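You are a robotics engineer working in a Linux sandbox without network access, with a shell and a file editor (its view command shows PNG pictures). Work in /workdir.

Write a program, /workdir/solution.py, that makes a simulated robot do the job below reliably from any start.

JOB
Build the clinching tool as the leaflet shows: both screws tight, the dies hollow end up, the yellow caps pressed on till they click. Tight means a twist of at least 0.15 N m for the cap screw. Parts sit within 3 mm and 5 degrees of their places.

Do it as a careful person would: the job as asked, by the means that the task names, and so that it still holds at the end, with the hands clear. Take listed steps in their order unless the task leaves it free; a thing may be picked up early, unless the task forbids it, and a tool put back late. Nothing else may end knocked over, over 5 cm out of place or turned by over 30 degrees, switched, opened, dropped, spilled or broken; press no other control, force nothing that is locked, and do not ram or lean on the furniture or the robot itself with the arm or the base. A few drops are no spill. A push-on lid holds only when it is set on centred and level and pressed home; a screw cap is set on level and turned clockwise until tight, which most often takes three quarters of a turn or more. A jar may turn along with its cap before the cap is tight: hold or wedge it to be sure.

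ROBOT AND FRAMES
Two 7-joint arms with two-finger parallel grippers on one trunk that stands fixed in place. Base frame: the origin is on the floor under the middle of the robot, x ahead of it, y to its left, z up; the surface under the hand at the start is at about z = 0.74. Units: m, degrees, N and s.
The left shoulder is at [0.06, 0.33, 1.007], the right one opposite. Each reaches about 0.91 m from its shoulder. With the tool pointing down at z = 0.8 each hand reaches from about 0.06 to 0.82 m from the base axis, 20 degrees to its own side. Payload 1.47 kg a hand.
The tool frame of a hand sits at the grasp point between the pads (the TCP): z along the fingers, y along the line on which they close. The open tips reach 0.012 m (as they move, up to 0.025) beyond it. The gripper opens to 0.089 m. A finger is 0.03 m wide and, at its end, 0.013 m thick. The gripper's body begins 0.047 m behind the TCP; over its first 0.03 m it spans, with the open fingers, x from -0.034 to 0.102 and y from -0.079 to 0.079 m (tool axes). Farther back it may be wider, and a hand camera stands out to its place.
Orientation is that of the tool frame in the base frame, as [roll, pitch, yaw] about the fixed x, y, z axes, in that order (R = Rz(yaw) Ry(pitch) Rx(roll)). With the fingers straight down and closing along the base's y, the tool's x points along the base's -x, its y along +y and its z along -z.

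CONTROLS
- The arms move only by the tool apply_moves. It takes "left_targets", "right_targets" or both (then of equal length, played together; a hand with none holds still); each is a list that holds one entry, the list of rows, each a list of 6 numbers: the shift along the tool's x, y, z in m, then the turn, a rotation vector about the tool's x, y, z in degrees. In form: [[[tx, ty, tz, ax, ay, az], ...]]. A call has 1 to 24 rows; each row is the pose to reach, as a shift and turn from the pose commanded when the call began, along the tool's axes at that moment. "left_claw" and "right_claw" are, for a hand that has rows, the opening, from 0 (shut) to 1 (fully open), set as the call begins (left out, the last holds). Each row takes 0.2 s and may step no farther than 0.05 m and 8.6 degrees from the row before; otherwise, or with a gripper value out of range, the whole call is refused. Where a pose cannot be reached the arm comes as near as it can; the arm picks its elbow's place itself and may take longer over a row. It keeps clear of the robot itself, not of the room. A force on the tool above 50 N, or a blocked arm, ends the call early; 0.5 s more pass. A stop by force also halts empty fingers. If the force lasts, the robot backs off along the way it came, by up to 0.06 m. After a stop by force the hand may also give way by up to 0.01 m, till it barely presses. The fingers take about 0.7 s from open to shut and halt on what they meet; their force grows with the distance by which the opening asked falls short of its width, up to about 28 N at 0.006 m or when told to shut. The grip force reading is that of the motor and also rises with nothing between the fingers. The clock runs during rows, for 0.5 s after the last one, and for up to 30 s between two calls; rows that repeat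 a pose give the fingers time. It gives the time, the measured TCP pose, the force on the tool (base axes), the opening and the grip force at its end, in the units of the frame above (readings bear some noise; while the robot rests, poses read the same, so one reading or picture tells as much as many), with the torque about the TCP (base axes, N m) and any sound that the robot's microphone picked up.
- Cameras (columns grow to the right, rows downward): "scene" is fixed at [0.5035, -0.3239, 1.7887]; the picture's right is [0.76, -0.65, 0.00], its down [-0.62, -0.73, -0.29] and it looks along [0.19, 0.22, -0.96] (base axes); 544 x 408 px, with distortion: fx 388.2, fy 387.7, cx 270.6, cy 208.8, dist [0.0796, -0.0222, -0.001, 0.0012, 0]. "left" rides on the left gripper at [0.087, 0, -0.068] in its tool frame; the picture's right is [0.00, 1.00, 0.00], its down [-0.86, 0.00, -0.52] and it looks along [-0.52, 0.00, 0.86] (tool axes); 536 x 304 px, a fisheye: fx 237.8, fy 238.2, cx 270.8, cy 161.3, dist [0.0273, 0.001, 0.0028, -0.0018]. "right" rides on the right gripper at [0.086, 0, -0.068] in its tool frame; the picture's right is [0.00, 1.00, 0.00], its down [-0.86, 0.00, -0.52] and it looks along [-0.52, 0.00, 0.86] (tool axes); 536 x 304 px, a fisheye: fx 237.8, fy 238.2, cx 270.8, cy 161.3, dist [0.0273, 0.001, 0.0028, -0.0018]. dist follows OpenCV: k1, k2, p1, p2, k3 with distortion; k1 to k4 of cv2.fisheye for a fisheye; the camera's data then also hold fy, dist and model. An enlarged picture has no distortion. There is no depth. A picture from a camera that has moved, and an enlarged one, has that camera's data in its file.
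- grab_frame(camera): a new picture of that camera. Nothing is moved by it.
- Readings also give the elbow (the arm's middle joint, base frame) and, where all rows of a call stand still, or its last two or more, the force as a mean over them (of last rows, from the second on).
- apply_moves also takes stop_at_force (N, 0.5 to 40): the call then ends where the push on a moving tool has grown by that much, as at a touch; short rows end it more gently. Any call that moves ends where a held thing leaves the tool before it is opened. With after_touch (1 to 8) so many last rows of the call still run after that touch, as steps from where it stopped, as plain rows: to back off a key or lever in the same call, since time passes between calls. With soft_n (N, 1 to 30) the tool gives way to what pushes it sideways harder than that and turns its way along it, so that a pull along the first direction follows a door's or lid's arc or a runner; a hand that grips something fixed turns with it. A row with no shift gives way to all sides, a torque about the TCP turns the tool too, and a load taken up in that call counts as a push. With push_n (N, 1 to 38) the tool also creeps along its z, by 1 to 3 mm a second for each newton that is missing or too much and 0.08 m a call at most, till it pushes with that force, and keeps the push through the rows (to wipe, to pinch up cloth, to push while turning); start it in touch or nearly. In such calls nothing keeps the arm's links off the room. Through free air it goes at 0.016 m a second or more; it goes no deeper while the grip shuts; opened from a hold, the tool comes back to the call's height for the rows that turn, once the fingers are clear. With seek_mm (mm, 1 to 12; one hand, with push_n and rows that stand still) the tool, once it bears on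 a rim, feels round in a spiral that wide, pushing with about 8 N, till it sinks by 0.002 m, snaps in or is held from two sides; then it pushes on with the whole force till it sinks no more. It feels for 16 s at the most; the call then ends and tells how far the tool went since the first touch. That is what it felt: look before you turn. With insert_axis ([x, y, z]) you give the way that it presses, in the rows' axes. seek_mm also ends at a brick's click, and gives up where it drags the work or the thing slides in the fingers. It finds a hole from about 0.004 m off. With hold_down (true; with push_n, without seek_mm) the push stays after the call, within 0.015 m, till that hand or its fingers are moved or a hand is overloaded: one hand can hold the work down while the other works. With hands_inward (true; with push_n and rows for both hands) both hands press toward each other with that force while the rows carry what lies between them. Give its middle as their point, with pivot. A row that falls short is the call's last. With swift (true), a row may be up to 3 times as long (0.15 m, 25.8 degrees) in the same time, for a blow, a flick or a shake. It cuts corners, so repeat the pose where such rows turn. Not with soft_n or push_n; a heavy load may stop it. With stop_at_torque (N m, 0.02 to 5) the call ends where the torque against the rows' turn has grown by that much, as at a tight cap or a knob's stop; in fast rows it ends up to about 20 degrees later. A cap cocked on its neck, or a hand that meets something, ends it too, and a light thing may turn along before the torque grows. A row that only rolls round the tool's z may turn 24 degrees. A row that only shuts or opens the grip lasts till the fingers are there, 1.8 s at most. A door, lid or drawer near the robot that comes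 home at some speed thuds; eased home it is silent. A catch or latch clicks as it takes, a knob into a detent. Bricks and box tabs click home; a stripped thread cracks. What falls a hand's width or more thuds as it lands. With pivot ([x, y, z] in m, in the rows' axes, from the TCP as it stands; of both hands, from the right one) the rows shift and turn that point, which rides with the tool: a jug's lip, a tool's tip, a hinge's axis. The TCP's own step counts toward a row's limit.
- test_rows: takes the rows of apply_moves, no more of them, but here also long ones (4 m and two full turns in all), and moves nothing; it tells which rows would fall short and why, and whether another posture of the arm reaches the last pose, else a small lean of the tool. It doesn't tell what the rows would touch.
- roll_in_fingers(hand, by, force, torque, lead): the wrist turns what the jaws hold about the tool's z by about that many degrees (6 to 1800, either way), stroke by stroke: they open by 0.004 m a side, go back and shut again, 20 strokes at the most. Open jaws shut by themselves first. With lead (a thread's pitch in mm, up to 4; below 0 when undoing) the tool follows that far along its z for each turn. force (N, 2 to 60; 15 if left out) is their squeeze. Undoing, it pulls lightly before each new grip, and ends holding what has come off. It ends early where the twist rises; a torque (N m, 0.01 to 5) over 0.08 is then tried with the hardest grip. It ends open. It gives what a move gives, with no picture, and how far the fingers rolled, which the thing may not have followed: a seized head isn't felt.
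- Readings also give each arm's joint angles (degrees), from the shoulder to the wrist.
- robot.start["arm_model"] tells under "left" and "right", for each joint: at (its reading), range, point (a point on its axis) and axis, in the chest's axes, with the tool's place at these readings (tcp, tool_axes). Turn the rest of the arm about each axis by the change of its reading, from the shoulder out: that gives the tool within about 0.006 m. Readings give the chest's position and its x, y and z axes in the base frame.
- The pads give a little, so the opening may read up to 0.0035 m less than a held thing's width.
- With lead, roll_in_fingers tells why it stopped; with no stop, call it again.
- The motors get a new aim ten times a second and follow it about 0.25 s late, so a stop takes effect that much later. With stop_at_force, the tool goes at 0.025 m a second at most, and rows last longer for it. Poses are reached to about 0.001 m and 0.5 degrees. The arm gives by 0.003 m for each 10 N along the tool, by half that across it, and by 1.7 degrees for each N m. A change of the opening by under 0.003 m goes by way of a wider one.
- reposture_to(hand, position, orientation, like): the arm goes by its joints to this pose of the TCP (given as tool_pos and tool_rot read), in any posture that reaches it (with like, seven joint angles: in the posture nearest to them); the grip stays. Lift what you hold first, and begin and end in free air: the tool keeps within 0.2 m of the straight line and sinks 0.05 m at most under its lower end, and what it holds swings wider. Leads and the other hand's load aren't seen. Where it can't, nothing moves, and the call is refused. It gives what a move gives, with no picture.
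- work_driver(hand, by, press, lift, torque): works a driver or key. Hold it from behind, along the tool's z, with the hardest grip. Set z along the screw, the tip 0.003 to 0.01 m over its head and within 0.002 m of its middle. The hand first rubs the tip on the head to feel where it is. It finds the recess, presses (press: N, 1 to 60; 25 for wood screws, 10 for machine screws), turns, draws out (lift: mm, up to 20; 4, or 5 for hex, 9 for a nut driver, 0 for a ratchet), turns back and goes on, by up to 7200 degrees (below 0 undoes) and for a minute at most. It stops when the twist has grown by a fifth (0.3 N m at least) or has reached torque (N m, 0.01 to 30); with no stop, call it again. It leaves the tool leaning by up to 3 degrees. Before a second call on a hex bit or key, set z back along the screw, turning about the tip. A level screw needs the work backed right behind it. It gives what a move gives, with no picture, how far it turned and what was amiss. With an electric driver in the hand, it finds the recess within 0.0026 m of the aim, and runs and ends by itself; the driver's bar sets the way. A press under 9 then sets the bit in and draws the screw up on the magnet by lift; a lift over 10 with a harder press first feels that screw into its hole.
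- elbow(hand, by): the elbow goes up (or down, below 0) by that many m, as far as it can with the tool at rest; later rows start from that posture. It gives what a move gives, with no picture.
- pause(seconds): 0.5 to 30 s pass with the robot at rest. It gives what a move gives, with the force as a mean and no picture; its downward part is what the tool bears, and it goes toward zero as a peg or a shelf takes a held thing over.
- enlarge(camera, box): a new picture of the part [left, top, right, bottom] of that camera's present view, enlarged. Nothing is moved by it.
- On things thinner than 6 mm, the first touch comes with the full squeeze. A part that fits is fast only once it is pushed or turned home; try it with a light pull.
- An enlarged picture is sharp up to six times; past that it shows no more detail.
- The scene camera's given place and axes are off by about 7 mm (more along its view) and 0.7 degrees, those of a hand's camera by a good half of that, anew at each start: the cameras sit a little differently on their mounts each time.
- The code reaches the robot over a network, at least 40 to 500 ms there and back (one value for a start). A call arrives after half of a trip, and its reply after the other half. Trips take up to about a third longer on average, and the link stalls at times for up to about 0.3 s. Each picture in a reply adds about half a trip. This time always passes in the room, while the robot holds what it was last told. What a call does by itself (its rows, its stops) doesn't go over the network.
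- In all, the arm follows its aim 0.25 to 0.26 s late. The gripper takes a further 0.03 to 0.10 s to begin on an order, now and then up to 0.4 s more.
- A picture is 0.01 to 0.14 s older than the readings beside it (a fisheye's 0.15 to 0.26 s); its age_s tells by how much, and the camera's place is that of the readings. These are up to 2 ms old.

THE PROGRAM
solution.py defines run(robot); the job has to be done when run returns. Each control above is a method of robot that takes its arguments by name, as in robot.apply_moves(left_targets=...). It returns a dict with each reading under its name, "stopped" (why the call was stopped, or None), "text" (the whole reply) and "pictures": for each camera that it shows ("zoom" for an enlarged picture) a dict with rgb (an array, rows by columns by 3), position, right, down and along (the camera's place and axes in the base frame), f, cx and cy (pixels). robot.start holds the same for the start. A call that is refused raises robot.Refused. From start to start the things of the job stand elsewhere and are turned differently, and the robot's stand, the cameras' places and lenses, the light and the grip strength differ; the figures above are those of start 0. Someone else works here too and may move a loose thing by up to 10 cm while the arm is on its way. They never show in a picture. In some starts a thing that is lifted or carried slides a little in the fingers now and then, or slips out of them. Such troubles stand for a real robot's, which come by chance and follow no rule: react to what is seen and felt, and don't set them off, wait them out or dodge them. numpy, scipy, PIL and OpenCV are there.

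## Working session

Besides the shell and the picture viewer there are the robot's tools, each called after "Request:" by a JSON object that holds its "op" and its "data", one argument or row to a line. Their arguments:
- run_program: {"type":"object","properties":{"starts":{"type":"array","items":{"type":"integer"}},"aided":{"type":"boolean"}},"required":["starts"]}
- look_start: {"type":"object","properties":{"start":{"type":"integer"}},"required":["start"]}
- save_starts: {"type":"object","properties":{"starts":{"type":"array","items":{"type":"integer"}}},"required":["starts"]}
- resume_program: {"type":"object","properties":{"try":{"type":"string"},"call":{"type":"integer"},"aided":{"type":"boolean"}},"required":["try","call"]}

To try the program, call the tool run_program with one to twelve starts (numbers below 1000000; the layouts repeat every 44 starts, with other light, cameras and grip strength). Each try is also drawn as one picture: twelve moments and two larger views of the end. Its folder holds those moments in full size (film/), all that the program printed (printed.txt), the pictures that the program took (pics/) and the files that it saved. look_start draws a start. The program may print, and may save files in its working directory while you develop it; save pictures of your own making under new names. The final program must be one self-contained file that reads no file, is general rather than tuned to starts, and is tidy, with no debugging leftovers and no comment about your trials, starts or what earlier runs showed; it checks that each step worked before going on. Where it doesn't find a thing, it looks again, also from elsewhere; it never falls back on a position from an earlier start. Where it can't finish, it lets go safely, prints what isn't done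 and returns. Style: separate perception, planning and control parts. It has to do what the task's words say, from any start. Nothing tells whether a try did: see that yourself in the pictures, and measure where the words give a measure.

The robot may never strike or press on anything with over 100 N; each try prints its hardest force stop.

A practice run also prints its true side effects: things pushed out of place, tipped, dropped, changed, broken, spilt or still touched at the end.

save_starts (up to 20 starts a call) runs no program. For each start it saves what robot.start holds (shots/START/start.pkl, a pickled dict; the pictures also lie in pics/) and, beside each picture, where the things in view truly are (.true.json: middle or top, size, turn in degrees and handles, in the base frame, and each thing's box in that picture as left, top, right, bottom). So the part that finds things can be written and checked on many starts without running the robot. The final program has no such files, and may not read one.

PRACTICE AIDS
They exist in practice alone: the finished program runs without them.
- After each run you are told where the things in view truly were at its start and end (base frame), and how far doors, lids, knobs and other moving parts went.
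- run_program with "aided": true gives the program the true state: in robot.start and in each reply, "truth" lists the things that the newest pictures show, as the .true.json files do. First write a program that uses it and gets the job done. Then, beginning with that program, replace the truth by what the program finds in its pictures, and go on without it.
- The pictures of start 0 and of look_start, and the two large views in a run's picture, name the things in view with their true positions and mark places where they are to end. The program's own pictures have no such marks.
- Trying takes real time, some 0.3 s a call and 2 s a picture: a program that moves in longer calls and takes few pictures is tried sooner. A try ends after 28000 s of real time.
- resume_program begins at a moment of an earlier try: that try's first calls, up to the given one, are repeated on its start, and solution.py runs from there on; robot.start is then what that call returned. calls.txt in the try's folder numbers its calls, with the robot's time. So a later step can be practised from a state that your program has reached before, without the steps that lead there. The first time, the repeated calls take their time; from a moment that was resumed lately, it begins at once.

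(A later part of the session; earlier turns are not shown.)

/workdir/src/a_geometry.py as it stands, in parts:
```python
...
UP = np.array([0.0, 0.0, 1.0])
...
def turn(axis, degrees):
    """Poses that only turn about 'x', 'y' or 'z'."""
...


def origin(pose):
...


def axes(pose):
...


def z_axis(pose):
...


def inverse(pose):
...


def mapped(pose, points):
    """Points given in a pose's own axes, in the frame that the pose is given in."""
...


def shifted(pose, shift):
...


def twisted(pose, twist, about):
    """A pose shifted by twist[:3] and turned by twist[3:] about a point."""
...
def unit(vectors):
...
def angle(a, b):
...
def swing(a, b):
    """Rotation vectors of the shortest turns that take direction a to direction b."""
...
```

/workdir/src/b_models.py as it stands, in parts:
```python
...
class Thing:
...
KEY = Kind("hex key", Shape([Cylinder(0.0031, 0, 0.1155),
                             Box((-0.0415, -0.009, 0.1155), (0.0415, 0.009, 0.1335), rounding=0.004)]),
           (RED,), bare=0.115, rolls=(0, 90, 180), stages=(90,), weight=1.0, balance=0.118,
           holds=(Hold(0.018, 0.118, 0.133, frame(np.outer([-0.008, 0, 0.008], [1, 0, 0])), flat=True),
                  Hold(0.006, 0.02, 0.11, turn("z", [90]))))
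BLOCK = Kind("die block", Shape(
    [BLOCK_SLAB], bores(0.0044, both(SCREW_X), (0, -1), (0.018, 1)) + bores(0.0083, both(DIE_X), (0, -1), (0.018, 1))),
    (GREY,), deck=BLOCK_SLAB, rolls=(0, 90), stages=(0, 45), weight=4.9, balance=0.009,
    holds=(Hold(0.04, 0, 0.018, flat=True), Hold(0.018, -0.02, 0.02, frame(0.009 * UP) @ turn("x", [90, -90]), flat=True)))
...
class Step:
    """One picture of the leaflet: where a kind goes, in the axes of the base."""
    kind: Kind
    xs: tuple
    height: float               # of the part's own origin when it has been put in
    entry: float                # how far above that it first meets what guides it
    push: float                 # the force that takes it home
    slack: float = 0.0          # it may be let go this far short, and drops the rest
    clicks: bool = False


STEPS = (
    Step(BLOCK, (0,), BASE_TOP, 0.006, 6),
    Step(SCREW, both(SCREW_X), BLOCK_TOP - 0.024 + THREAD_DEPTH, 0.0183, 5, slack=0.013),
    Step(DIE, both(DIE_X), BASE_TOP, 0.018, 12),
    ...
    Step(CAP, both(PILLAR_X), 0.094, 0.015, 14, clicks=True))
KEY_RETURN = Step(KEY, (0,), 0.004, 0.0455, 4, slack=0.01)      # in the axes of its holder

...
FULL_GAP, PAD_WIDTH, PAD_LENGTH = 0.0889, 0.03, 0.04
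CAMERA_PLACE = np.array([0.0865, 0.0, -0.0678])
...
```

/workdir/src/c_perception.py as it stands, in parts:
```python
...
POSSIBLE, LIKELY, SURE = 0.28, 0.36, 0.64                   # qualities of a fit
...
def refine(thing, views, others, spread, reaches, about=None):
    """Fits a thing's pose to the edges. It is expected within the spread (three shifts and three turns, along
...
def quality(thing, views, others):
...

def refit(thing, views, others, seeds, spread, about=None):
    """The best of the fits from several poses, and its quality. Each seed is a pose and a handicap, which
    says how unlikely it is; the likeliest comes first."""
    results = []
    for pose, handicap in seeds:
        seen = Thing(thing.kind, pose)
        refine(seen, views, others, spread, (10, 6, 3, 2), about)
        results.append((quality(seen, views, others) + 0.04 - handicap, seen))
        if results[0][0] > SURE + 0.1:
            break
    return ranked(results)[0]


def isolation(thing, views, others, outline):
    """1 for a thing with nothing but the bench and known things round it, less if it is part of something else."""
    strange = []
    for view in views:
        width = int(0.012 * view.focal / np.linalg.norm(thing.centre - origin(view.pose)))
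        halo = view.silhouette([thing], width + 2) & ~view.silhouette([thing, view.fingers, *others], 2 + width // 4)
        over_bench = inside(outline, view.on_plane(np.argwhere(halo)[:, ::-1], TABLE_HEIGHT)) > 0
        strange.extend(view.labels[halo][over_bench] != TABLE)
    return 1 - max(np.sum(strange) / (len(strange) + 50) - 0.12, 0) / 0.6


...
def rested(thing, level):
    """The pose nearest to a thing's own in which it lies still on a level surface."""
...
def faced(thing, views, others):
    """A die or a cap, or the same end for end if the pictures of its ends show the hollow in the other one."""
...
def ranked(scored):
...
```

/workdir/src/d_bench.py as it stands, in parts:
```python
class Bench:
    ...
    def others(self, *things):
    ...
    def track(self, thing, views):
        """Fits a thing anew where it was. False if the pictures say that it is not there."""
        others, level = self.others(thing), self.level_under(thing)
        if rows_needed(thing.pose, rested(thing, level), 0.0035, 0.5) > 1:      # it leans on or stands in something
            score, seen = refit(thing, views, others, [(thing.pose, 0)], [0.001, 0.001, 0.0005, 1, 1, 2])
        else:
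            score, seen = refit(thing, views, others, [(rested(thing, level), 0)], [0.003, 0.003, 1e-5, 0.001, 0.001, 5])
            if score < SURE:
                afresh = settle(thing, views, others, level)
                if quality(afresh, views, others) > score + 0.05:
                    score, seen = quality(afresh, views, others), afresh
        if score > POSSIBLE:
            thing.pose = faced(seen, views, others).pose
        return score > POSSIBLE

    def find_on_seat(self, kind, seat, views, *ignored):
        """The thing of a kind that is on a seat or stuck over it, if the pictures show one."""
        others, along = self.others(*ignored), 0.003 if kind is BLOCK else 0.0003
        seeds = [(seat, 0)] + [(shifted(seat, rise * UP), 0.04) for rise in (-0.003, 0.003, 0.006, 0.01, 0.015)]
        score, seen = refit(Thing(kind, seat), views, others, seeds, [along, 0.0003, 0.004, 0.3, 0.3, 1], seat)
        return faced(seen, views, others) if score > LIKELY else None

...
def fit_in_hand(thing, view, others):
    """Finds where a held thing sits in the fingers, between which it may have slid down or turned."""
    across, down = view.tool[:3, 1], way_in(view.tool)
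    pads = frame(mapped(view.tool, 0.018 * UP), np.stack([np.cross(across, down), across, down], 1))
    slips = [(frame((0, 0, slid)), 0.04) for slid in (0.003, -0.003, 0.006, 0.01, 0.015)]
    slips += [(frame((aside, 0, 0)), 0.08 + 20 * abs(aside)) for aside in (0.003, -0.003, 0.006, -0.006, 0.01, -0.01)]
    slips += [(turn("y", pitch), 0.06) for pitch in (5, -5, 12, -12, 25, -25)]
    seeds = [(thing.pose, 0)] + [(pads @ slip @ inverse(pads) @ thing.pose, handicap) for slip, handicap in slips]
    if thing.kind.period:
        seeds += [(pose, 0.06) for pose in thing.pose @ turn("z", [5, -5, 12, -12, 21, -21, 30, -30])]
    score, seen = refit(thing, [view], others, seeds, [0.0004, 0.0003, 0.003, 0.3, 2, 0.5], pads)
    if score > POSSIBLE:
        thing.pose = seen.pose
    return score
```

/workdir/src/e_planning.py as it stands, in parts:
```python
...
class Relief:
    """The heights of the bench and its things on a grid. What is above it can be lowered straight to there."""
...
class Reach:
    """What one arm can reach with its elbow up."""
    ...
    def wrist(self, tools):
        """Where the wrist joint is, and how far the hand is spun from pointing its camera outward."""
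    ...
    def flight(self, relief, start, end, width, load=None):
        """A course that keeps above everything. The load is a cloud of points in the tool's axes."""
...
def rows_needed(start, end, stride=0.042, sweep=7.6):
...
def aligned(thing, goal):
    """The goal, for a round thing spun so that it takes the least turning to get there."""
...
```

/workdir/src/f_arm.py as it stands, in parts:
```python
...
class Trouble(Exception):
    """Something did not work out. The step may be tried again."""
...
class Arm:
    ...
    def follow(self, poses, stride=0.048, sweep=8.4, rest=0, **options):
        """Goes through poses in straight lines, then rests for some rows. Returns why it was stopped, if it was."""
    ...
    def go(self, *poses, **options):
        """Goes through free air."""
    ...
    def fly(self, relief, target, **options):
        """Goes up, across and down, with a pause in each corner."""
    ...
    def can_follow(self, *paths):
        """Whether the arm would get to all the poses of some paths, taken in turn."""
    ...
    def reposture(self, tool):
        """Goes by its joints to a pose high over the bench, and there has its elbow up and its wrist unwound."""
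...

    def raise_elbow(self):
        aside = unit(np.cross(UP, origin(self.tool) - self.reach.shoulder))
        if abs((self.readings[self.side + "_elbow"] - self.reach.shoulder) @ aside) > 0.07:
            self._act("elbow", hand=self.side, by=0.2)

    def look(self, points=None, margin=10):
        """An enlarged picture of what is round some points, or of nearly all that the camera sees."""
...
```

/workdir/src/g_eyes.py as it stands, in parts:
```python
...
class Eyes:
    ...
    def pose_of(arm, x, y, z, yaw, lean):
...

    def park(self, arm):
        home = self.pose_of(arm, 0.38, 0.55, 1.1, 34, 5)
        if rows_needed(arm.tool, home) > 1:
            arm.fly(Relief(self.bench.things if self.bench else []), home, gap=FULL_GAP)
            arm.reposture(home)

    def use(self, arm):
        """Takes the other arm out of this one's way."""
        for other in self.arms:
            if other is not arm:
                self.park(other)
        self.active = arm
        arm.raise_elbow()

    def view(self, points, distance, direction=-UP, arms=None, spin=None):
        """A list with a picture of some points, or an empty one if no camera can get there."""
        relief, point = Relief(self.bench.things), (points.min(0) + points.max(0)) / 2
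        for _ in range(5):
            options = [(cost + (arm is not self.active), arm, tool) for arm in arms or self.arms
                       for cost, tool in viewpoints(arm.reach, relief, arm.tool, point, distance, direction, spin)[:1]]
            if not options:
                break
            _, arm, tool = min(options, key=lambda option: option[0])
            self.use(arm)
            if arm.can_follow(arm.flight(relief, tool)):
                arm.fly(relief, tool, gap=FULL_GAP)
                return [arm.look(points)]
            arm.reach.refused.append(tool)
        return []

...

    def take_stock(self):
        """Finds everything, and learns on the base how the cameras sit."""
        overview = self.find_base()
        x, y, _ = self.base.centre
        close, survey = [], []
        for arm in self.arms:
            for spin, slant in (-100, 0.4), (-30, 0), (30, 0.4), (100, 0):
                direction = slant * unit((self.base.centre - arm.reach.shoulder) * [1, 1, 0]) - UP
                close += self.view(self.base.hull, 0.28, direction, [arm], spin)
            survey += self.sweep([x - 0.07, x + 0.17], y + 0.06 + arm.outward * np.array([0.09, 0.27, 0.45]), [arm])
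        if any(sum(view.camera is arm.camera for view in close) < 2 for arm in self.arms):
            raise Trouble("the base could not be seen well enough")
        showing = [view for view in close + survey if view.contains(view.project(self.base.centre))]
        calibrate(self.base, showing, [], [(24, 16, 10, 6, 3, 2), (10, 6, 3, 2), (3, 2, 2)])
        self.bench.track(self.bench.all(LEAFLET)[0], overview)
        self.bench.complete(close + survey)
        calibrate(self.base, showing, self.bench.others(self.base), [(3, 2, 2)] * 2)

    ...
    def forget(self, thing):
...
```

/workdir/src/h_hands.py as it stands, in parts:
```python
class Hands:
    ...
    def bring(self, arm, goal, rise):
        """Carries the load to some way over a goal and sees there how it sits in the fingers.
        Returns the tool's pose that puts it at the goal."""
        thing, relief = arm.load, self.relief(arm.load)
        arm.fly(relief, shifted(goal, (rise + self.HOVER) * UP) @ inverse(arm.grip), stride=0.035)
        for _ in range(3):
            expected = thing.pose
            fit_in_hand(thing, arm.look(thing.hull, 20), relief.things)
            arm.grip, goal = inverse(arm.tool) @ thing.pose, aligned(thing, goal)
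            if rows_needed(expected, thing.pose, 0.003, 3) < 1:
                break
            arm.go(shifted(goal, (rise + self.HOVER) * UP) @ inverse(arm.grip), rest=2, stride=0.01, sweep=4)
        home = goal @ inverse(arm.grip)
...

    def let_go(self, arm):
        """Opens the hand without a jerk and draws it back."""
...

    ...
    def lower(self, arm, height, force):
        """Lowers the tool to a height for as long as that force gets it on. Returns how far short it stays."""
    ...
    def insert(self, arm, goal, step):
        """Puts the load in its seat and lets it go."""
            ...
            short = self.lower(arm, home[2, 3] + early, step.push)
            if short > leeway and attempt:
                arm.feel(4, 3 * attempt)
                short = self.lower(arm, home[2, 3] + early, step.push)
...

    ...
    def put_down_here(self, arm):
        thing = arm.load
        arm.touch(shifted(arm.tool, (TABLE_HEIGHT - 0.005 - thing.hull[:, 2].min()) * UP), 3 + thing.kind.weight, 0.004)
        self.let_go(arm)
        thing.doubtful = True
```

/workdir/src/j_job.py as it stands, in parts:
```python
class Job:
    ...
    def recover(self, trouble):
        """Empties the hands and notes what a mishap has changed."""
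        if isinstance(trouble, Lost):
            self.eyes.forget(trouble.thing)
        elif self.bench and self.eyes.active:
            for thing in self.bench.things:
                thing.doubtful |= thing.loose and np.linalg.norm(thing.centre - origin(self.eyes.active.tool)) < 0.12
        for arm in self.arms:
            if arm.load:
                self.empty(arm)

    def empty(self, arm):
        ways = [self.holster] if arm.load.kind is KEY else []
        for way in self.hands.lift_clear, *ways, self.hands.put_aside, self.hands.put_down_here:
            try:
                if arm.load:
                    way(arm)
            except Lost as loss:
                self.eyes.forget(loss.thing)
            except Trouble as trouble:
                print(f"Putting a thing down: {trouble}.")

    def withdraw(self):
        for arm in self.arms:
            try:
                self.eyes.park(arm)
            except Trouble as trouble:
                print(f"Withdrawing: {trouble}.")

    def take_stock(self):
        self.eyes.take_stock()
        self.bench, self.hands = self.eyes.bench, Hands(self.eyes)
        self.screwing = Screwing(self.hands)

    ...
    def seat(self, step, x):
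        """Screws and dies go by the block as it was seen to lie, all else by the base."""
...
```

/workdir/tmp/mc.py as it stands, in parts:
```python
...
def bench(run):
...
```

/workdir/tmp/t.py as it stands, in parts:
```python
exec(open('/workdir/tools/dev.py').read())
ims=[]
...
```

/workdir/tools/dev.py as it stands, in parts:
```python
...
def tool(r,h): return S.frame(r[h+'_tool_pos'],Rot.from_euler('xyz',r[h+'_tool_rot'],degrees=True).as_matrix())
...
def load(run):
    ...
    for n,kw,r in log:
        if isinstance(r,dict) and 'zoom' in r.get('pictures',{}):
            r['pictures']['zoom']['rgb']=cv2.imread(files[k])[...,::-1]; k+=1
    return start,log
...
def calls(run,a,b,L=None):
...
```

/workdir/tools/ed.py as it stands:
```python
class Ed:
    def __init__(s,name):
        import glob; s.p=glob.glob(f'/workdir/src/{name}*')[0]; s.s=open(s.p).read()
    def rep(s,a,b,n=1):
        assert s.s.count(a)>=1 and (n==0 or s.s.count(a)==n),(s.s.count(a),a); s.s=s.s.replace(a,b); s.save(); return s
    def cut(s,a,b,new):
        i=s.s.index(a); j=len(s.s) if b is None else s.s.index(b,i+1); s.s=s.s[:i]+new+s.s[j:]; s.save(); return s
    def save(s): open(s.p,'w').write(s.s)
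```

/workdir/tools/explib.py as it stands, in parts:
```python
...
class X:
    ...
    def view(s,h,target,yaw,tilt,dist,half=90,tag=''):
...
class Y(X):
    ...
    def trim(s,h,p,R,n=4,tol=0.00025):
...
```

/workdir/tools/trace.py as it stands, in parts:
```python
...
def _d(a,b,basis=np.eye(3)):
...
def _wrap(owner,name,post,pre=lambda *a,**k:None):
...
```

```bash
cd /workdir; for s in 19 5; do echo == $s; tail -n +9 runs/024_start$s/trace.txt | cut -c1-150 | head -90; done
```

```text
== 19
  85   160 discover hex key [ 0.5405 -0.3819  0.8081] T2 q0.74 
  95   177 discover punch plate [ 0.7444 -0.2585  0.7659] T36 q0.84 [4.3s]
 110   213 discover pillar [0.4473 0.4801 0.792 ] T0 q0.78 
 123   237 track key holder True q0.80 d(-0.4 -0.3 -0.0)mm (0.0 0.0 -0.1)deg 
 123   237 plan_key hex key R c-1.7 seat w18 b30 lean2/2 spin-83/-83 [6.9s]
 128   250 track hex key True q0.84 d(-0.3 0.7 0.1)mm (-0.3 0.0 -0.1)deg 
 135   263 DROP [ 0.583 -0.202  0.878] at 6/11
 148   282 discover hex key [ 0.5843 -0.3638  0.8087] T180 q0.85 
 160   304 discover hex key [ 0.5846 -0.364   0.8068] T180 q0.84 
 160   304 plan_move hex key R c24.9 stage[ 0.65 -0.57] T90 w6 b4 lean50/40 spin9/-66 
 165   314 track hex key True q0.70 d(0.3 -0.3 -0.0)mm (0.0 -0.0 -0.1)deg 
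 172   330 TROUBLE the right arm fell short
 179   343 recover done 
 180   343 can_follow NO 
 181   343 can_follow NO 
 182   343 can_follow NO 
 183   343 can_follow NO 
 184   343 can_follow NO 
 185   343 can_follow NO 
 186   343 can_follow NO 
 193   355 discover hex key [ 0.6152 -0.419   0.758 ] T76 q0.69 [5.3s]
 193   355 plan_move hex key R c10.8 seat w18 b7 lean55/50 spin61/-101 [3.1s]
 196   364 can_follow NO 
 196   364 plan_move hex key R c10.9 seat w18 b7 lean55/50 spin61/108 [3.6s]
 199   369 can_follow NO 
 199   369 plan_move hex key R c11.0 seat w18 b7 lean55/50 spin-119/-72 [3.7s]
 202   374 can_follow NO 
 202   374 plan_move hex key R c11.1 seat w18 b7 lean55/50 spin-119/79 [3.3s]
 207   384 track hex key True q0.68 d(2.1 2.5 -0.7)mm (0.6 0.1 2.4)deg 
 212   390 TROUBLE the hex key could not be gripped
 212   390 recover done 
 227   413 discover hex key [ 0.6144 -0.4161  0.7594] T76 q0.71 [8.3s]
 238   438 discover hex key [ 0.6145 -0.416   0.7587] T75 q0.76 [5.0s]
 238   438 plan_move hex key R c9.9 seat w18 b16 lean54/50 spin-117/79 [3.2s]
 243   457 track hex key True q0.81 d(1.1 -0.2 0.1)mm (0.0 -0.3 1.2)deg 
 248   463 TROUBLE the hex key could not be gripped
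 248   463 recover done 
 264   488 discover hex key [ 0.6146 -0.4164  0.7592] T75 q0.67 [8.0s]
 273   510 discover hex key [ 0.6145 -0.4162  0.7589] T75 q0.76 [5.2s]
 273   510 plan_move hex key R c10.3 seat w6 b4 lean40/50 spin126/16 [3.1s]
 277   522 track hex key True q0.68 d(-0.5 -0.1 0.6)mm (-0.2 -1.0 -0.3)deg 
 287   540 fit_in_hand q0.81 d(-1.3 0.0 -0.3)mm (0.0 -0.5 -0.2)deg 
 291   548 lower short -1.2 calls 3 F[-0.24 -0.64  3.1 ]  
 295   554 track hex key True q0.63 d(0.2 -0.4 -0.0)mm (0.1 -0.2 -0.2)deg 
 295   554 plan_key hex key R c-1.7 seat w18 b30 lean0/0 spin-84/-84 [6.9s]
 301   571 track hex key True q0.77 d(-0.0 1.2 0.0)mm (0.3 -0.3 -0.2)deg 
 309   584 DROP [ 0.55  -0.352  0.874] at 2/12
 321   602 discover hex key [ 0.5509 -0.3525  0.8086] T0 q0.73 
 321   602 plan_move hex key R c1.0 seat w18 b30 lean0/0 spin-90/-84 
 327   615 track hex key True q0.81 d(-0.8 1.9 -1.9)mm (-0.2 0.2 -0.1)deg 
 335   626 fit_in_hand q0.65 d(0.1 -0.5 -0.1)mm (0.4 0.0 0.3)deg 
 341   634 lower short 42.2 calls 3 F[0.5 0.2 0.4]  
 344   639 fit_in_hand q0.61 d(0.3 0.7 -0.2)mm (-0.2 0.1 -0.1)deg 
 348   645 lower short 42.4 calls 3 F[-0.2  0.3  0.2]  
 349   654 feel d(-0.3 2.5 -46.0)mm (0.1 0.5 0.1)deg 
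 352   657 lower short -3.1 calls 3 F[-0.18 -0.09 -0.78]  
 356   662 track hex key True q0.77 d(0.0 1.0 -0.0)mm (0.6 -0.3 0.1)deg 
 356   662 plan_key hex key R c-1.7 seat w18 b30 lean1/1 spin-84/-84 [6.9s]
 360   672 track hex key True q0.81 d(-0.7 -0.2 -0.0)mm (-0.1 0.3 0.0)deg 
 369   686 DROP [ 0.572 -0.29   0.879] at 4/12
 382   706 discover hex key [ 0.7106 -0.1132  0.749 ] T90 q0.70 
 393   725 discover hex key [ 0.7085 -0.1162  0.749 ] T90 q0.75 
 393   725 plan_move hex key R c10.2 seat w6 b5 lean50/40 spin70/6 
 397   736 track hex key True q0.83 d(0.3 0.1 -0.0)mm (-0.0 0.0 0.1)deg 
 406   752 fit_in_hand q0.73 d(1.6 0.6 3.1)mm (-0.2 -0.5 -0.1)deg 
 408   754 fit_in_hand q0.82 d(0.3 -0.2 0.1)mm (0.1 0.1 -0.1)deg 
 415   762 lower short 42.1 calls 3 F[-0.2  0.3  0.9]  
 418   767 fit_in_hand q0.83 d(-0.1 -0.5 -0.2)mm (0.2 0.0 -0.1)deg 
 422   772 lower short 42.5 calls 3 F[-0.5  0.8  0.6]  
 423   790 feel d(0.0 2.3 -1.4)mm (0.0 0.2 -1.4)deg 
 426   793 lower short 41.3 calls 3 F[-0.7  0.4  0.4]  
 429   797 fit_in_hand q0.86 d(-0.7 0.7 -0.4)mm (-0.3 -0.2 0.1)deg 
 433   803 lower short 42.0 calls 3 F[ 0.3 -0.1  0.6]  
 434   820 feel d(-2.0 -5.4 -1.2)mm (-0.0 -0.1 -0.0)deg 
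 437   823 lower short 40.8 calls 3 F[-1.   0.5  0.7]  
 438   825 TROUBLE the hex key does not go in
 441   829 fit_in_hand q0.77 d(1.5 -1.7 -2.9)mm (0.7 1.9 -0.4)deg 
 443   831 fit_in_hand q0.86 d(-1.3 0.1 0.6)mm (0.0 -0.9 -0.2)deg 
 449   838 lower short 42.4 calls 3 F[-0.5  0.4  0.5]  
 452   842 fit_in_hand q0.76 d(-0.4 0.3 -2.4)mm (-0.2 0.8 0.1)deg 
 460   852 lower short 44.7 calls 3 F[ 0.1 -0.4 -0.3]  
 461   869 feel d(-3.0 0.0 -1.5)mm (-0.3 -0.2 -0.9)deg 
 464   872 lower short 43.2 calls 3 F[0.4 0.8 0.4]  
 467   877 fit_in_hand q0.77 d(2.0 0.9 0.3)mm (-0.4 0.8 0.3)deg 
 475   886 lower short 41.7 calls 3 F[-1.2  0.   0.8]  
 476   903 feel d(5.4 2.1 -1.4)mm (0.1 -0.0 -0.0)deg 
 479   909 lower short -1.9 calls 3 F[ 1.19 -0.05 -0.03]  
 482   913 recover done 
 483   913 can_follow NO 
 484   913 can_follow NO 
== 5
  89   171 discover hex key [ 0.3913 -0.3814  0.8093] T2 q0.80 
 103   197 discover punch plate [ 0.2869 -0.2664  0.77  ] T0 q0.79 [4.8s]
 118   234 discover die [0.3261 0.3926 0.755 ] T0 q0.85 
 131   258 track key holder True q0.80 d(0.2 0.0 -0.0)mm (-0.0 -0.0 -0.2)deg 
 131   258 plan_key hex key R c-1.7 seat w18 b30 lean2/2 spin-79/-79 [7.8s]
 136   274 track hex key True q0.86 d(-0.6 -0.1 -0.0)mm (-0.4 0.2 -0.2)deg 
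 144   289 DROP [ 0.421 -0.326  0.878] at 3/12
 156   306 discover hex key [ 0.5283 -0.2867  0.7626] T87 q0.73 [8.0s]
 168   338 discover hex key [ 0.5282 -0.2866  0.7624] T87 q0.73 
 168   338 plan_move hex key R c6.1 seat w6 b17 lean39/50 spin134/8 
 172   348 track hex key True q0.82 d(0.1 -0.1 0.2)mm (0.0 0.2 0.1)deg 
 181   365 fit_in_hand q0.79 d(-0.8 0.3 1.1)mm (-0.0 -0.8 -0.1)deg 
 189   375 lower short 43.3 calls 3 F[-0.8  0.6 -0.1]  
 192   379 fit_in_hand q0.76 d(-0.2 -0.1 0.4)mm (0.0 -0.2 -0.1)deg 
 199   388 lower short 43.2 calls 3 F[-0.5 -0.5  0. ]  
 200   406 feel d(0.8 2.8 -0.3)mm (-0.3 -0.1 -1.2)deg 
 203   409 lower short 43.0 calls 3 F[0.  0.  0.4]  
 206   413 fit_in_hand q0.76 d(-0.3 -0.0 0.5)mm (-0.0 -0.3 0.1)deg 
 213   422 lower short 42.6 calls 3 F[ 0.3 -0.6 -0.3]  
 214   438 feel d(-2.7 1.8 -44.8)mm (-0.1 0.5 -0.2)deg 
 217   441 lower short -3.0 calls 3 F[ 1.83 -2.73  2.64]  
 221   448 track hex key True q0.37 d(-0.8 0.6 -0.6)mm (-0.6 1.4 -0.8)deg 
 221   448 plan_key hex key R c-1.7 seat w18 b30 lean2/2 spin-83/-83 [8.3s]
 226   463 track hex key True q0.37 d(0.3 -0.2 -0.1)mm (0.2 -0.6 1.2)deg 
 235   478 DROP [ 0.43  -0.294  0.878] at 4/12
 248   498 discover hex key [ 0.5878 -0.0839  0.749 ] T90 q0.55 
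 260   522 discover hex key [ 0.5873 -0.0845  0.749 ] T90 q0.75 
 260   522 plan_move hex key INF 
 260   522 plan_move hex key R c7.3 seat w6 b9 lean40/50 spin73/8 
 260   522 find_obstacle spring 
 260   522 plan_move spring R c3.6 stage[0.29 0.06] T0 w31 b20 lean0/0 spin5/1 [23.7s]
 265   560 track spring True q0.76 d(2.7 4.8 0.0)mm (-0.0 0.0 -6.6)deg 
 265   560 plan_move spring R c3.6 stage[0.29 0.06] T0 w31 b20 lean0/0 spin5/1 [23.8s]
 269   587 track spring True q0.78 d(-0.2 -0.1 0.0)mm (0.0 -0.0 0.0)deg 
 278   604 fit_in_hand q0.70 d(-0.8 0.1 -0.5)mm (0.3 -1.5 0.0)deg 
 284   613 track spring True q0.72 d(0.0 0.0 0.0)mm (-0.0 -0.0 -0.0)deg 
 284   613 plan_move hex key R c7.3 seat w6 b9 lean40/50 spin73/8 [3.2s]
 288   622 track hex key True q0.81 d(-0.1 -0.4 -0.0)mm (-0.0 -0.0 0.1)deg 
 297   638 fit_in_hand q0.74 d(2.6 0.1 3.4)mm (-0.0 -0.6 -0.1)deg 
 299   641 fit_in_hand q0.86 d(-0.3 0.1 0.3)mm (-0.0 -0.2 -0.1)deg 
 303   646 lower short 42.7 calls 3 F[-0.5  0.1  0.5]  
 306   651 fit_in_hand q0.78 d(-0.1 -0.3 0.1)mm (0.1 -0.1 -0.1)deg 
 314   661 lower short 42.5 calls 3 F[-0.4  0.3 -0.3]  
 315   673 feel d(-1.8 2.4 -46.2)mm (-0.3 0.8 -0.0)deg 
 318   677 lower short -3.0 calls 3 F[ 0.44  0.26 -1.75]  
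 322   683 track hex key True q0.38 d(-0.2 0.3 -0.3)mm (-0.8 0.4 0.1)deg 
 322   683 plan_key hex key R c-1.7 seat w18 b30 lean1/1 spin-82/-82 [7.5s]
 327   697 track hex key True q0.41 d(0.1 -0.1 -0.0)mm (0.2 0.0 -0.2)deg 
 334   711 DROP [ 0.447 -0.188  0.88 ] at 7/12
 346   729 discover hex key [ 0.3587 -0.1384  0.7632] T91 q0.68 
 359   757 discover yellow cap [ 0.5752 -0.0597  0.7498] T0 q0.81 
 371   783 discover hex key [ 0.3587 -0.1384  0.7635] T90 q0.71 
 371   783 plan_move hex key R c7.1 seat w6 b14 lean53/40 spin-129/7 
 376   799 track hex key True q0.70 d(0.3 -0.1 -0.1)mm (0.0 -0.0 0.3)deg 
 385   815 fit_in_hand q0.61 d(-0.7 0.4 0.2)mm (-0.1 -0.5 -0.1)deg 
 393   829 lower short -0.9 calls 3 F[-0.54 -0.1   2.77]  
 397   835 track hex key True q0.55 d(-0.7 1.0 -0.4)mm (-0.2 1.3 2.0)deg 
```

```bash
cd /workdir; python3 - <<'E'
s=open('tools/dev.py').read()
s=s.replace("        if isinstance(r,dict) and 'zoom' in r.get('pictures',{}):\n","        if files and isinstance(r,dict) and 'zoom' in r.get('pictures',{}):\n")
open('tools/dev.py','w').write(s)
E
tail -18 runs/024_start19/trace.txt | cut -c1-150;  OMP_NUM_THREADS=1 python3 - <<'E'
exec(open('/workdir/tools/dev.py').read())
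L=load('024_start19'); log=L[1]
R=S.Reach(np.add(L[0]['chest position'],L[0]['arm_model']['right']['point'][0])); print(R.shoulder,[np.round(x) for x in L[0]['arm_model']['right']['range']])
for a,b in ((166,180),(476,len(log))):
  for i in range(a,b+1):
    calls('',i,i,L); n,kw,r=log[i-1]
    if isinstance(r,dict) and 'right_joint angles' in r and n!='test_rows':
        T=tool(r,'right'); w,sp=R.wrist(T); print('      ',r['right_joint angles'],'lean %.0f spin %.0f span %.3f'%(S.angle(S.z_axis(T),-S.UP),sp,np.linalg.norm(w-R.shoulder)),[l for l in r['text'].split('\n') if 'short' in l or 'limit' in l][:1])
import glob
for f in sorted(glob.glob('tmp/things_*.pkl')): print(f[11:-4],[S.origin(p)[:2] for n,p in pickle.load(open(f,'rb')) if n=='key holder'],end='; ')
E
```

```text
 476   903 feel d(5.4 2.1 -1.4)mm (0.1 -0.0 -0.0)deg 
 479   909 lower short -1.9 calls 3 F[ 1.19 -0.05 -0.03]  
 482   913 recover done 
 483   913 can_follow NO 
 484   913 can_follow NO 
 485   913 can_follow NO 
 486   913 can_follow NO 
 487   913 can_follow NO 
 488   913 can_follow NO 
 489   913 can_follow NO 
 490   913 can_follow NO 
 491   913 can_follow NO 
 492   913 can_follow NO 
 493   913 can_follow NO 
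 494   913 can_follow NO 
 495   913 can_follow NO 
 496   913 can_follow NO 
 497   913 can_follow NO 
[ 0.0601 -0.33    1.007 ] [array([-175.,  175.]), array([-116.,  118.]), array([-175.,  175.]), array([ -3., 181.]), array([-175.,  175.]), array([-95., 178.]), array([-175.,  175.])]
166 316 r app 2 0.5616 -0.3638 0.9047 F-0.9 -0.8 -0.1 Tz0.04 g17.9/0   
       [-119.8, -15.8, 102.5, 151.4, -42.1, -34.7, 38.1] lean 50 spin 9 span 0.265 []
167 320 r app 21 0.5622 -0.3638 0.8144 F0.3 -0.5 0.0 Tz-0.03 g17.9/0 force=5  
       [-137.8, -41.8, 123.3, 148.7, -30.7, -56.6, 42.5] lean 50 spin 9 span 0.281 []
168 322 r app 2 0.5618 -0.3642 0.8145 F1.1 0.5 0.6 Tz-0.02 g17.9/0   
       [-137.8, -41.7, 123.2, 148.9, -30.7, -56.7, 42.4] lean 50 spin 9 span 0.280 []
169 323 r app 3 0.5620 -0.3640 0.8148 F1.2 -0.1 0.8 Tz0.03 g6.0/27 claw=0.0  
       [-137.9, -41.3, 123.1, 148.7, -31.4, -56.0, 42.7] lean 50 spin 9 span 0.281 []
170 325 r app 5 0.5611 -0.3647 0.8266 F-0.5 -0.2 -0.3 Tz0.02 g6.0/27 force=14  
       [-136.6, -38.3, 121.0, 149.4, -33.5, -53.9, 42.6] lean 50 spin 9 span 0.276 []
171 328 r app 21 0.6194 -0.4461 0.8675 F0.7 -0.8 0.0 Tz-0.02 g6.0/27   
       [-175.5, -63.6, 118.0, 70.2, -98.7, -84.1, 175.4] lean 27 spin -30 span 0.458 ['right hand out of reach, approached as far as the arm can: row 15 (row 15: joint 1, 7 at its end (1 is at the shoulder); short by 0.021 m and 5.0 degrees)']
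172 330 r app 5 0.6203 -0.4469 0.8666 F-0.1 0.8 -0.8 Tz0.02 g6.0/27   
       [-175.1, -65.0, 116.0, 69.8, -96.7, -85.3, 175.2] lean 27 spin -30 span 0.459 []
173 332 r app 5 0.6188 -0.4469 0.8777 F0.6 -1.0 -0.8 Tz0.01 g6.0/28 force=14  
       [-175.1, -64.2, 115.4, 69.7, -96.8, -86.3, 175.6] lean 28 spin -30 span 0.458 []
174 333 r app 21 0.6189 -0.4469 0.8778 F0.6 0.8 -0.2 Tz-0.03 g6.0/27   
       [-175.1, -64.2, 115.4, 69.7, -96.8, -86.3, 175.6] lean 28 spin -30 span 0.459 ['right hand out of reach, approached as far as the arm can: row 4 (row 4: joint 1, 7 at its end (1 is at the shoulder); short by 0.009 m and 8.0 degrees)']
175 334 r app 15 0.5924 -0.4072 0.8704 F0.1 -0.7 -0.4 Tz0.03 g6.0/27   
       [-175.0, -66.6, 117.8, 67.0, -99.1, -94.5, 174.9] lean 30 spin -28 span 0.466 ['right hand out of reach, approached as far as the arm can: row 2 (row 2: joint 1, 6, 7 at its end (1 is at the shoulder); short by 0.007 m and 3.0 degrees)']
176 339 r app 19 0.5941 -0.4056 0.8048 F0.5 -0.2 -1.1 Tz-0.03 g6.0/28 force=4.0 the force on the tool changed by as much 
       [-175.3, -72.7, 119.7, 68.3, -95.1, -90.8, 171.1] lean 30 spin -28 span 0.462 []
177 340 r app 3 0.5941 -0.4057 0.8050 F0.2 0.8 0.2 Tz-0.01 g6.0/27   
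       [-175.3, -72.7, 119.7, 68.3, -95.1, -90.8, 171.0] lean 30 spin -28 span 0.462 []
178 342 r app 3 0.5939 -0.4054 0.8040 F0.4 -0.3 -0.2 Tz0.01 g18.1/0 claw=0.2  
       [-175.3, -72.8, 119.7, 68.3, -95.0, -90.7, 171.0] lean 30 spin -28 span 0.461 []
179 343 r app 6 0.5751 -0.4202 0.8554 F0.3 0.1 0.5 Tz0.00 g18.1/0   
       [-174.0, -67.6, 115.7, 73.3, -97.8, -95.2, 169.1] lean 30 spin -26 span 0.454 []
180 test_rows {'right hand would fall short': 'row 2, 3, 4, 5, 6, 7, 8, 9 (row 2: joint 6, 7 at its end (1 is at the shoulder);'}
476 903 r app 3 0.5685 -0.3779 0.8845 F-0.2 0.9 3.9 Tz-0.03 g6.1/28 push_n=4 seek_mm=6 insert_axis=[ 0.67 -0.    0.74]  
       [-15.5, 57.2, 25.3, 49.7, -18.3, 119.1, 4.8] lean 42 spin 5 span 0.630 []
477 904 r app 17 0.5685 -0.3777 0.8845 F0.0 -0.3 1.6 Tz0.02 g6.1/27 force=4 the force on the tool changed by as much 
       [-15.4, 57.2, 25.2, 49.6, -18.2, 119.1, 4.7] lean 43 spin 5 span 0.631 []
478 905 r app 3 0.5698 -0.3784 0.8846 F-0.5 0.1 -0.5 Tz-0.02 g6.1/27   
       [-15.5, 56.9, 25.2, 50.0, -18.3, 118.6, 4.8] lean 42 spin 5 span 0.630 []
479 909 r app 17 0.5686 -0.3787 0.8423 F1.5 -0.4 -1.3 Tz-0.02 g6.1/27 force=4  
       [-16.4, 57.9, 24.6, 55.3, -18.3, 112.4, 5.3] lean 42 spin 5 span 0.623 []
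480 910 r app 3 0.5686 -0.3786 0.8423 F0.9 0.5 -0.1 Tz0.01 g6.1/27   
       [-16.4, 57.9, 24.6, 55.3, -18.3, 112.4, 5.3] lean 42 spin 5 span 0.623 []
481 912 r app 3 0.5687 -0.3787 0.8413 F-0.2 0.6 0.4 Tz0.00 g17.9/0 claw=0.2  thud
       [-16.1, 58.2, 24.4, 55.0, -18.6, 112.6, 5.5] lean 42 spin 5 span 0.623 []
482 913 r app 10 0.5914 -0.3781 0.8670 F-0.4 -0.2 -0.6 Tz0.01 g17.9/0   
       [-7.8, 72.6, 21.1, 22.0, -20.1, 128.8, 0.5] lean 42 spin 5 span 0.649 ['right hand out of reach, approached as far as the arm can: row 3 (row 3: the arm is stretched; short by 0.011 m and 0.0 degrees)']
483 test_rows {'right hand would fall short': 'row 1 (row 1: the arm is stretched; short by 0.02 m and 0.0 degrees; another pos'}
484 test_rows {'right hand would fall short': 'row 1 (row 1: the arm is stretched; short by 0.02 m and 0.0 degrees; another pos'}
485 test_rows {'right hand would fall short': 'row 1 (row 1: the arm is stretched; short by 0.02 m and 0.0 degrees; another pos'}
486 test_rows {'right hand would fall short': 'row 1 (row 1: the arm is stretched; short by 0.02 m and 0.0 degrees; another pos'}
487 test_rows {'right hand would fall short': 'row 1 (row 1: the arm is stretched; short by 0.02 m and 0.0 degrees; another pos'}
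488 test_rows {'right hand would fall short': 'row 1 (row 1: the arm is stretched; short by 0.02 m and 0.0 degrees; another pos'}
489 test_rows {'right hand would fall short': 'row 1 (row 1: the arm is stretched; short by 0.02 m and 0.0 degrees; another pos'}
490 test_rows {'right hand would fall short': 'row 1 (row 1: the arm is stretched; short by 0.02 m and 0.0 degrees; another pos'}
491 test_rows {'right hand would fall short': 'row 1 (row 1: the arm is stretched; short by 0.02 m and 0.0 degrees; another pos'}
492 test_rows {'right hand would fall short': 'row 1 (row 1: the arm is stretched; short by 0.02 m and 0.0 degrees; another pos'}
493 test_rows {'right hand would fall short': 'row 1 (row 1: the arm is stretched; short by 0.02 m and 0.0 degrees; another pos'}
494 test_rows {'right hand would fall short': 'row 1 (row 1: the arm is stretched; short by 0.02 m and 0.0 degrees; another pos'}
495 test_rows {'right hand would fall short': 'row 1 (row 1: the arm is stretched; short by 0.02 m and 0.0 degrees; another pos'}
496 test_rows {'right hand would fall short': 'row 1 (row 1: the arm is stretched; short by 0.02 m and 0.0 degrees; another pos'}
497 test_rows {'right hand would fall short': 'row 1 (row 1: the arm is stretched; short by 0.02 m and 0.0 degrees; another pos'}
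498 916 r app 18 0.5900 -0.3788 0.8771 F-0.2 0.1 0.1 Tz0.01 g88.6/0 claw=1.0  
       [-7.7, 72.0, 20.7, 21.4, -19.8, 129.8, 0.3] lean 42 spin 5 span 0.649 ['right hand out of reach, approached as far as the arm can: row 1 (row 1: the arm is stretched; short by 0.03 m and 0.0 degrees)']
016_start1 [array([ 0.4395, -0.2802])]; 016_start13 [array([ 0.3901, -0.3302])]; 020_start10 [array([ 0.4401, -0.2801])]; 020_start15 [array([ 0.3896, -0.23  ])]; 020_start6 [array([ 0.3901, -0.2298])]; 020_start7 [array([ 0.4395, -0.2801])]; 021_start0 [array([ 0.6894, -0.5299])]; 021_start1 [array([ 0.4395, -0.2803])]; 021_start12 [array([ 0.3897, -0.2803])]; 021_start14 [array([ 0.4395, -0.3798])]; 021_start2 [array([ 0.5901, -0.3312])]; 021_start9 [array([ 0.4401, -0.3804])]; 022_start3 [array([ 0.4904, -0.3298])]; 022_start4 [array([ 0.5402, -0.2806])]; 022_start5 [array([ 0.3899, -0.3805])]; 023_start16 [array([ 0.5399, -0.3799])]; 023_start18 [array([ 0.3898, -0.3802])]; 023_start3 [array([ 0.4904, -0.3301])]; 
```

```bash
cd /workdir; python3 - <<'E'
import sys; sys.path.insert(0,'tools')
from ed import Ed
b=Ed('b_')
b.rep('''    clicks: bool = False
''','''    clicks: bool = False
    roomy: bool = False         # it cannot jam, so where it stops early it bears on the rim
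''')
b.rep("0.0183, 5, slack=0.013)","0.0183, 5, slack=0.013, roomy=True)")
b.rep("0.0455, 4, slack=0.01)      #","0.0455, 4, slack=0.01, roomy=True)      #")
c=Ed('c_')
c.cut('def refit(','def isolation(','''def refit(thing, views, others, seeds, about=None):
    """The best of the fits from several seeds, and its quality. A seed is a pose, the spread round it
    and a handicap that says how unlikely it is. The likeliest comes first."""
    results = []
    for pose, spread, handicap in seeds:
        seen = Thing(thing.kind, pose)
        refine(seen, views, others, spread, (10, 6, 3, 2), about)
        results.append((quality(seen, views, others) + 0.04 - handicap, seen))
        if results[0][0] > SURE + 0.1:
            break
    return ranked(results)[0]


''')
d=Ed('d_')
d.rep("[(thing.pose, 0)], [0.001, 0.001, 0.0005, 1, 1, 2])","[(thing.pose, [0.001, 0.001, 0.0005, 1, 1, 2], 0)])")
d.rep("[(rested(thing, level), 0)], [0.003, 0.003, 1e-5, 0.001, 0.001, 5])","[(rested(thing, level), [0.003, 0.003, 1e-5, 0.001, 0.001, 5], 0)])")
d.cut('''        others, along = self.others(*ignored)''','''        return faced(seen, views, others) if score > LIKELY''','''        others, spread = self.others(*ignored), [0.003 if kind is BLOCK else 0.0003, 0.0003, 0.004, 0.3, 0.3, 1]
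        seeds = [(shifted(seat, rise * UP), spread, 0.04 * bool(rise)) for rise in (0, -0.003, 0.003, 0.006, 0.01, 0.015)]
        score, seen = refit(Thing(kind, seat), views, others, seeds, seat)
''')
d.cut('''    seeds = [(thing.pose, 0)] + [(pads''','''    if score > POSSIBLE:
        thing.pose = seen.pose''','''    firm, sliding = ([0.0004, 0.0003, slide, 0.3, 2, 0.5] for slide in (0.001, 0.003))
    seeds = [(thing.pose, firm, 0)] + [(pads @ slip @ inverse(pads) @ thing.pose, sliding, cost) for slip, cost in slips]
    if thing.kind.period:
        seeds += [(pose, firm, 0.06) for pose in thing.pose @ turn("z", [5, -5, 12, -12, 21, -21, 30, -30])]
    score, seen = refit(thing, [view], others, seeds, pads)
''')
d.rep("for slide in (0.001, 0.003))","for play in (0.001, 0.003))").rep("[0.0004, 0.0003, slide, 0.3","[0.0004, 0.0003, play, 0.3")
f=Ed('f_')
f.rep('''    def raise_elbow(self):''','''    def back_out(self, height):
        """From the end of its reach or of a joint, works its way up while it turns the hand upright."""
        for _ in range(12):
            if self.tool[2, 3] > height:
                return
            upright = swing(z_axis(self.tool), -UP)
            inward = 0.008 * unit((self.reach.shoulder - origin(self.tool)) * [1, 1, 0])
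            twist = np.r_[inward + 0.04 * UP, unit(upright) * min(np.linalg.norm(upright), 8)]
            self.follow([twisted(self.tool, twist, origin(self.tool))])
        raise Trouble(f"the {self.side} arm is stuck")

    def raise_elbow(self):''')
g=Ed('g_')
g.cut('    def park(self, arm):','    def view(self','''    def park(self, arm):
        """Takes an empty hand to its side of the bench, in a good posture."""
        home, relief = self.pose_of(arm, 0.38, 0.55, 1.1, 34, 5), Relief(self.bench.things if self.bench else [])
        if rows_needed(arm.tool, home) > 1:
            if arm.can_follow(arm.flight(relief, home)):
                arm.fly(relief, home, gap=FULL_GAP)
            else:
                arm.back_out(1.08)
            arm.reposture(home)

    def use(self, arm):
        """Takes the other arm out of this one's way, and this one out of a corner."""
        for other in self.arms:
            if other is not arm:
                self.park(other)
        self.active = arm
        if arm.tool[2, 3] < 0.95 and not arm.can_follow(shifted(arm.tool, [0.08 * UP])):
            self.park(arm)
        arm.raise_elbow()

''')
h=Ed('h_')
h.cut('''        thing, relief = arm.load, self.relief(arm.load)
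        arm.fly(relief, shifted(goal, (rise''','''    def let_go(''','''        thing = arm.load
        arm.fly(self.relief(thing), shifted(goal, (rise + self.HOVER) * UP) @ inverse(arm.grip), stride=0.035)
        for _ in range(3):
            expected = thing.pose
            self.see_load(arm)
            goal = aligned(thing, goal)
            if rows_needed(expected, thing.pose, 0.003, 3) < 1:
                break
            arm.go(shifted(goal, (rise + self.HOVER) * UP) @ inverse(arm.grip), rest=2, stride=0.01, sweep=4)
        return self.hover(arm, goal @ inverse(arm.grip), rise)

    def see_load(self, arm):
        fit_in_hand(arm.load, arm.look(arm.load.hull, 20), self.bench.others(arm.load))
        arm.grip = inverse(arm.tool) @ arm.load.pose

    @staticmethod
    def hover(arm, home, rise):
        arm.go(shifted(home, (rise + 0.004) * UP), rest=1, stride=0.005)
        arm.trim(shifted(home, (rise + 0.004) * UP))
        return home

    def aim_by_touch(self, arm, goal, rise):
        """Like bring, for a load whose tip bears on the rim of its seat. A camera hardly tells how far off
        the tip is, but its line of sight meets the rim's level in one point."""
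        self.see_load(arm)
        thing = arm.load
        sight = origin(thing.pose) - mapped(arm.tool, CAMERA_PLACE)
        error = np.clip(goal[2, 3] + rise - thing.pose[2, 3], -0.006, 0.006)
        arm.grip = inverse(arm.tool) @ shifted(thing.pose, sight * error / min(sight[2], -0.03))
        arm.go(shifted(arm.tool, 0.005 * UP), stride=0.005)
        return self.hover(arm, shifted(arm.tool, origin(goal) - origin(thing.pose)), rise)

''')
h.rep('''            if short > leeway and attempt:
''','''            if short > leeway and step.roomy:
                home = self.aim_by_touch(arm, goal, step.entry)
                short = self.lower(arm, home[2, 3] + early, step.push)
            if short > leeway and attempt:
''')
j=Ed('j_')
j.cut('''        if isinstance(trouble, Lost):
            self.eyes.forget(trouble.thing)''','''    def take_stock(self):''','''        if isinstance(trouble, Lost):
            self.eyes.forget(trouble.thing)
        elif self.bench and self.eyes.active:
            for thing in self.bench.things:
                thing.doubtful |= thing.loose and np.linalg.norm(thing.centre - origin(self.eyes.active.tool)) < 0.12
        for arm in self.arms:
            if arm.load:
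                self.empty(arm)
        if not isinstance(trouble, Lost):
            self.withdraw()

    def empty(self, arm):
        ways = [self.holster] if arm.load.kind is KEY else []
        for way in self.hands.lift_clear, *ways, self.hands.put_aside, self.hands.put_down_here:
            try:
                if arm.load:
                    way(arm)
            except Lost as loss:
                self.eyes.forget(loss.thing)
            except Trouble as trouble:
                print(f"Putting a thing down: {trouble}.")

    def withdraw(self):
        """Takes the hands clear of the bench."""
        for arm in self.arms * 2:
            try:
                self.eyes.park(arm)
            except Trouble as trouble:
                print(f"Withdrawing: {trouble}.")

''')
E
cat >> tools/trace.py <<'E'
_wrap(Hands,'aim_by_touch',lambda r,p,s,a,g,h:_d(inverse(p),inverse(a.grip),axes(inverse(a.load.pose))),lambda s,a,g,h:a.grip)
_wrap(Arm,'back_out',lambda r,p,a,h:_d(p,a.tool),lambda a,h:a.tool)
E
sed -n '/def insert/,/def click/p' src/h_*.py
```

```text
    def insert(self, arm, goal, step):
        """Puts the load in its seat and lets it go."""
        for attempt in range(3):
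            home = self.bring(arm, goal, step.entry)
            pads, knuckles, _ = probes(arm.grasp.widths)
            early = np.clip(self.relief(arm.load).lift(mapped(home, np.r_[pads, knuckles]), 0.002) + 0.004, 0, step.slack)
            leeway, arm.sounds = (step.entry - early) / 2, ""
            short = self.lower(arm, home[2, 3] + early, step.push)
            if short > leeway and step.roomy:
                home = self.aim_by_touch(arm, goal, step.entry)
                short = self.lower(arm, home[2, 3] + early, step.push)
            if short > leeway and attempt:
                arm.feel(4, 3 * attempt)
                short = self.lower(arm, home[2, 3] + early, step.push)
            if short < leeway and (not step.clicks or self.click(arm)):
                return self.let_go(arm)
            self.lift_clear(arm)
        raise Trouble(f"the {step.kind.name} does not go in")

    @staticmethod
    def click(arm):
```

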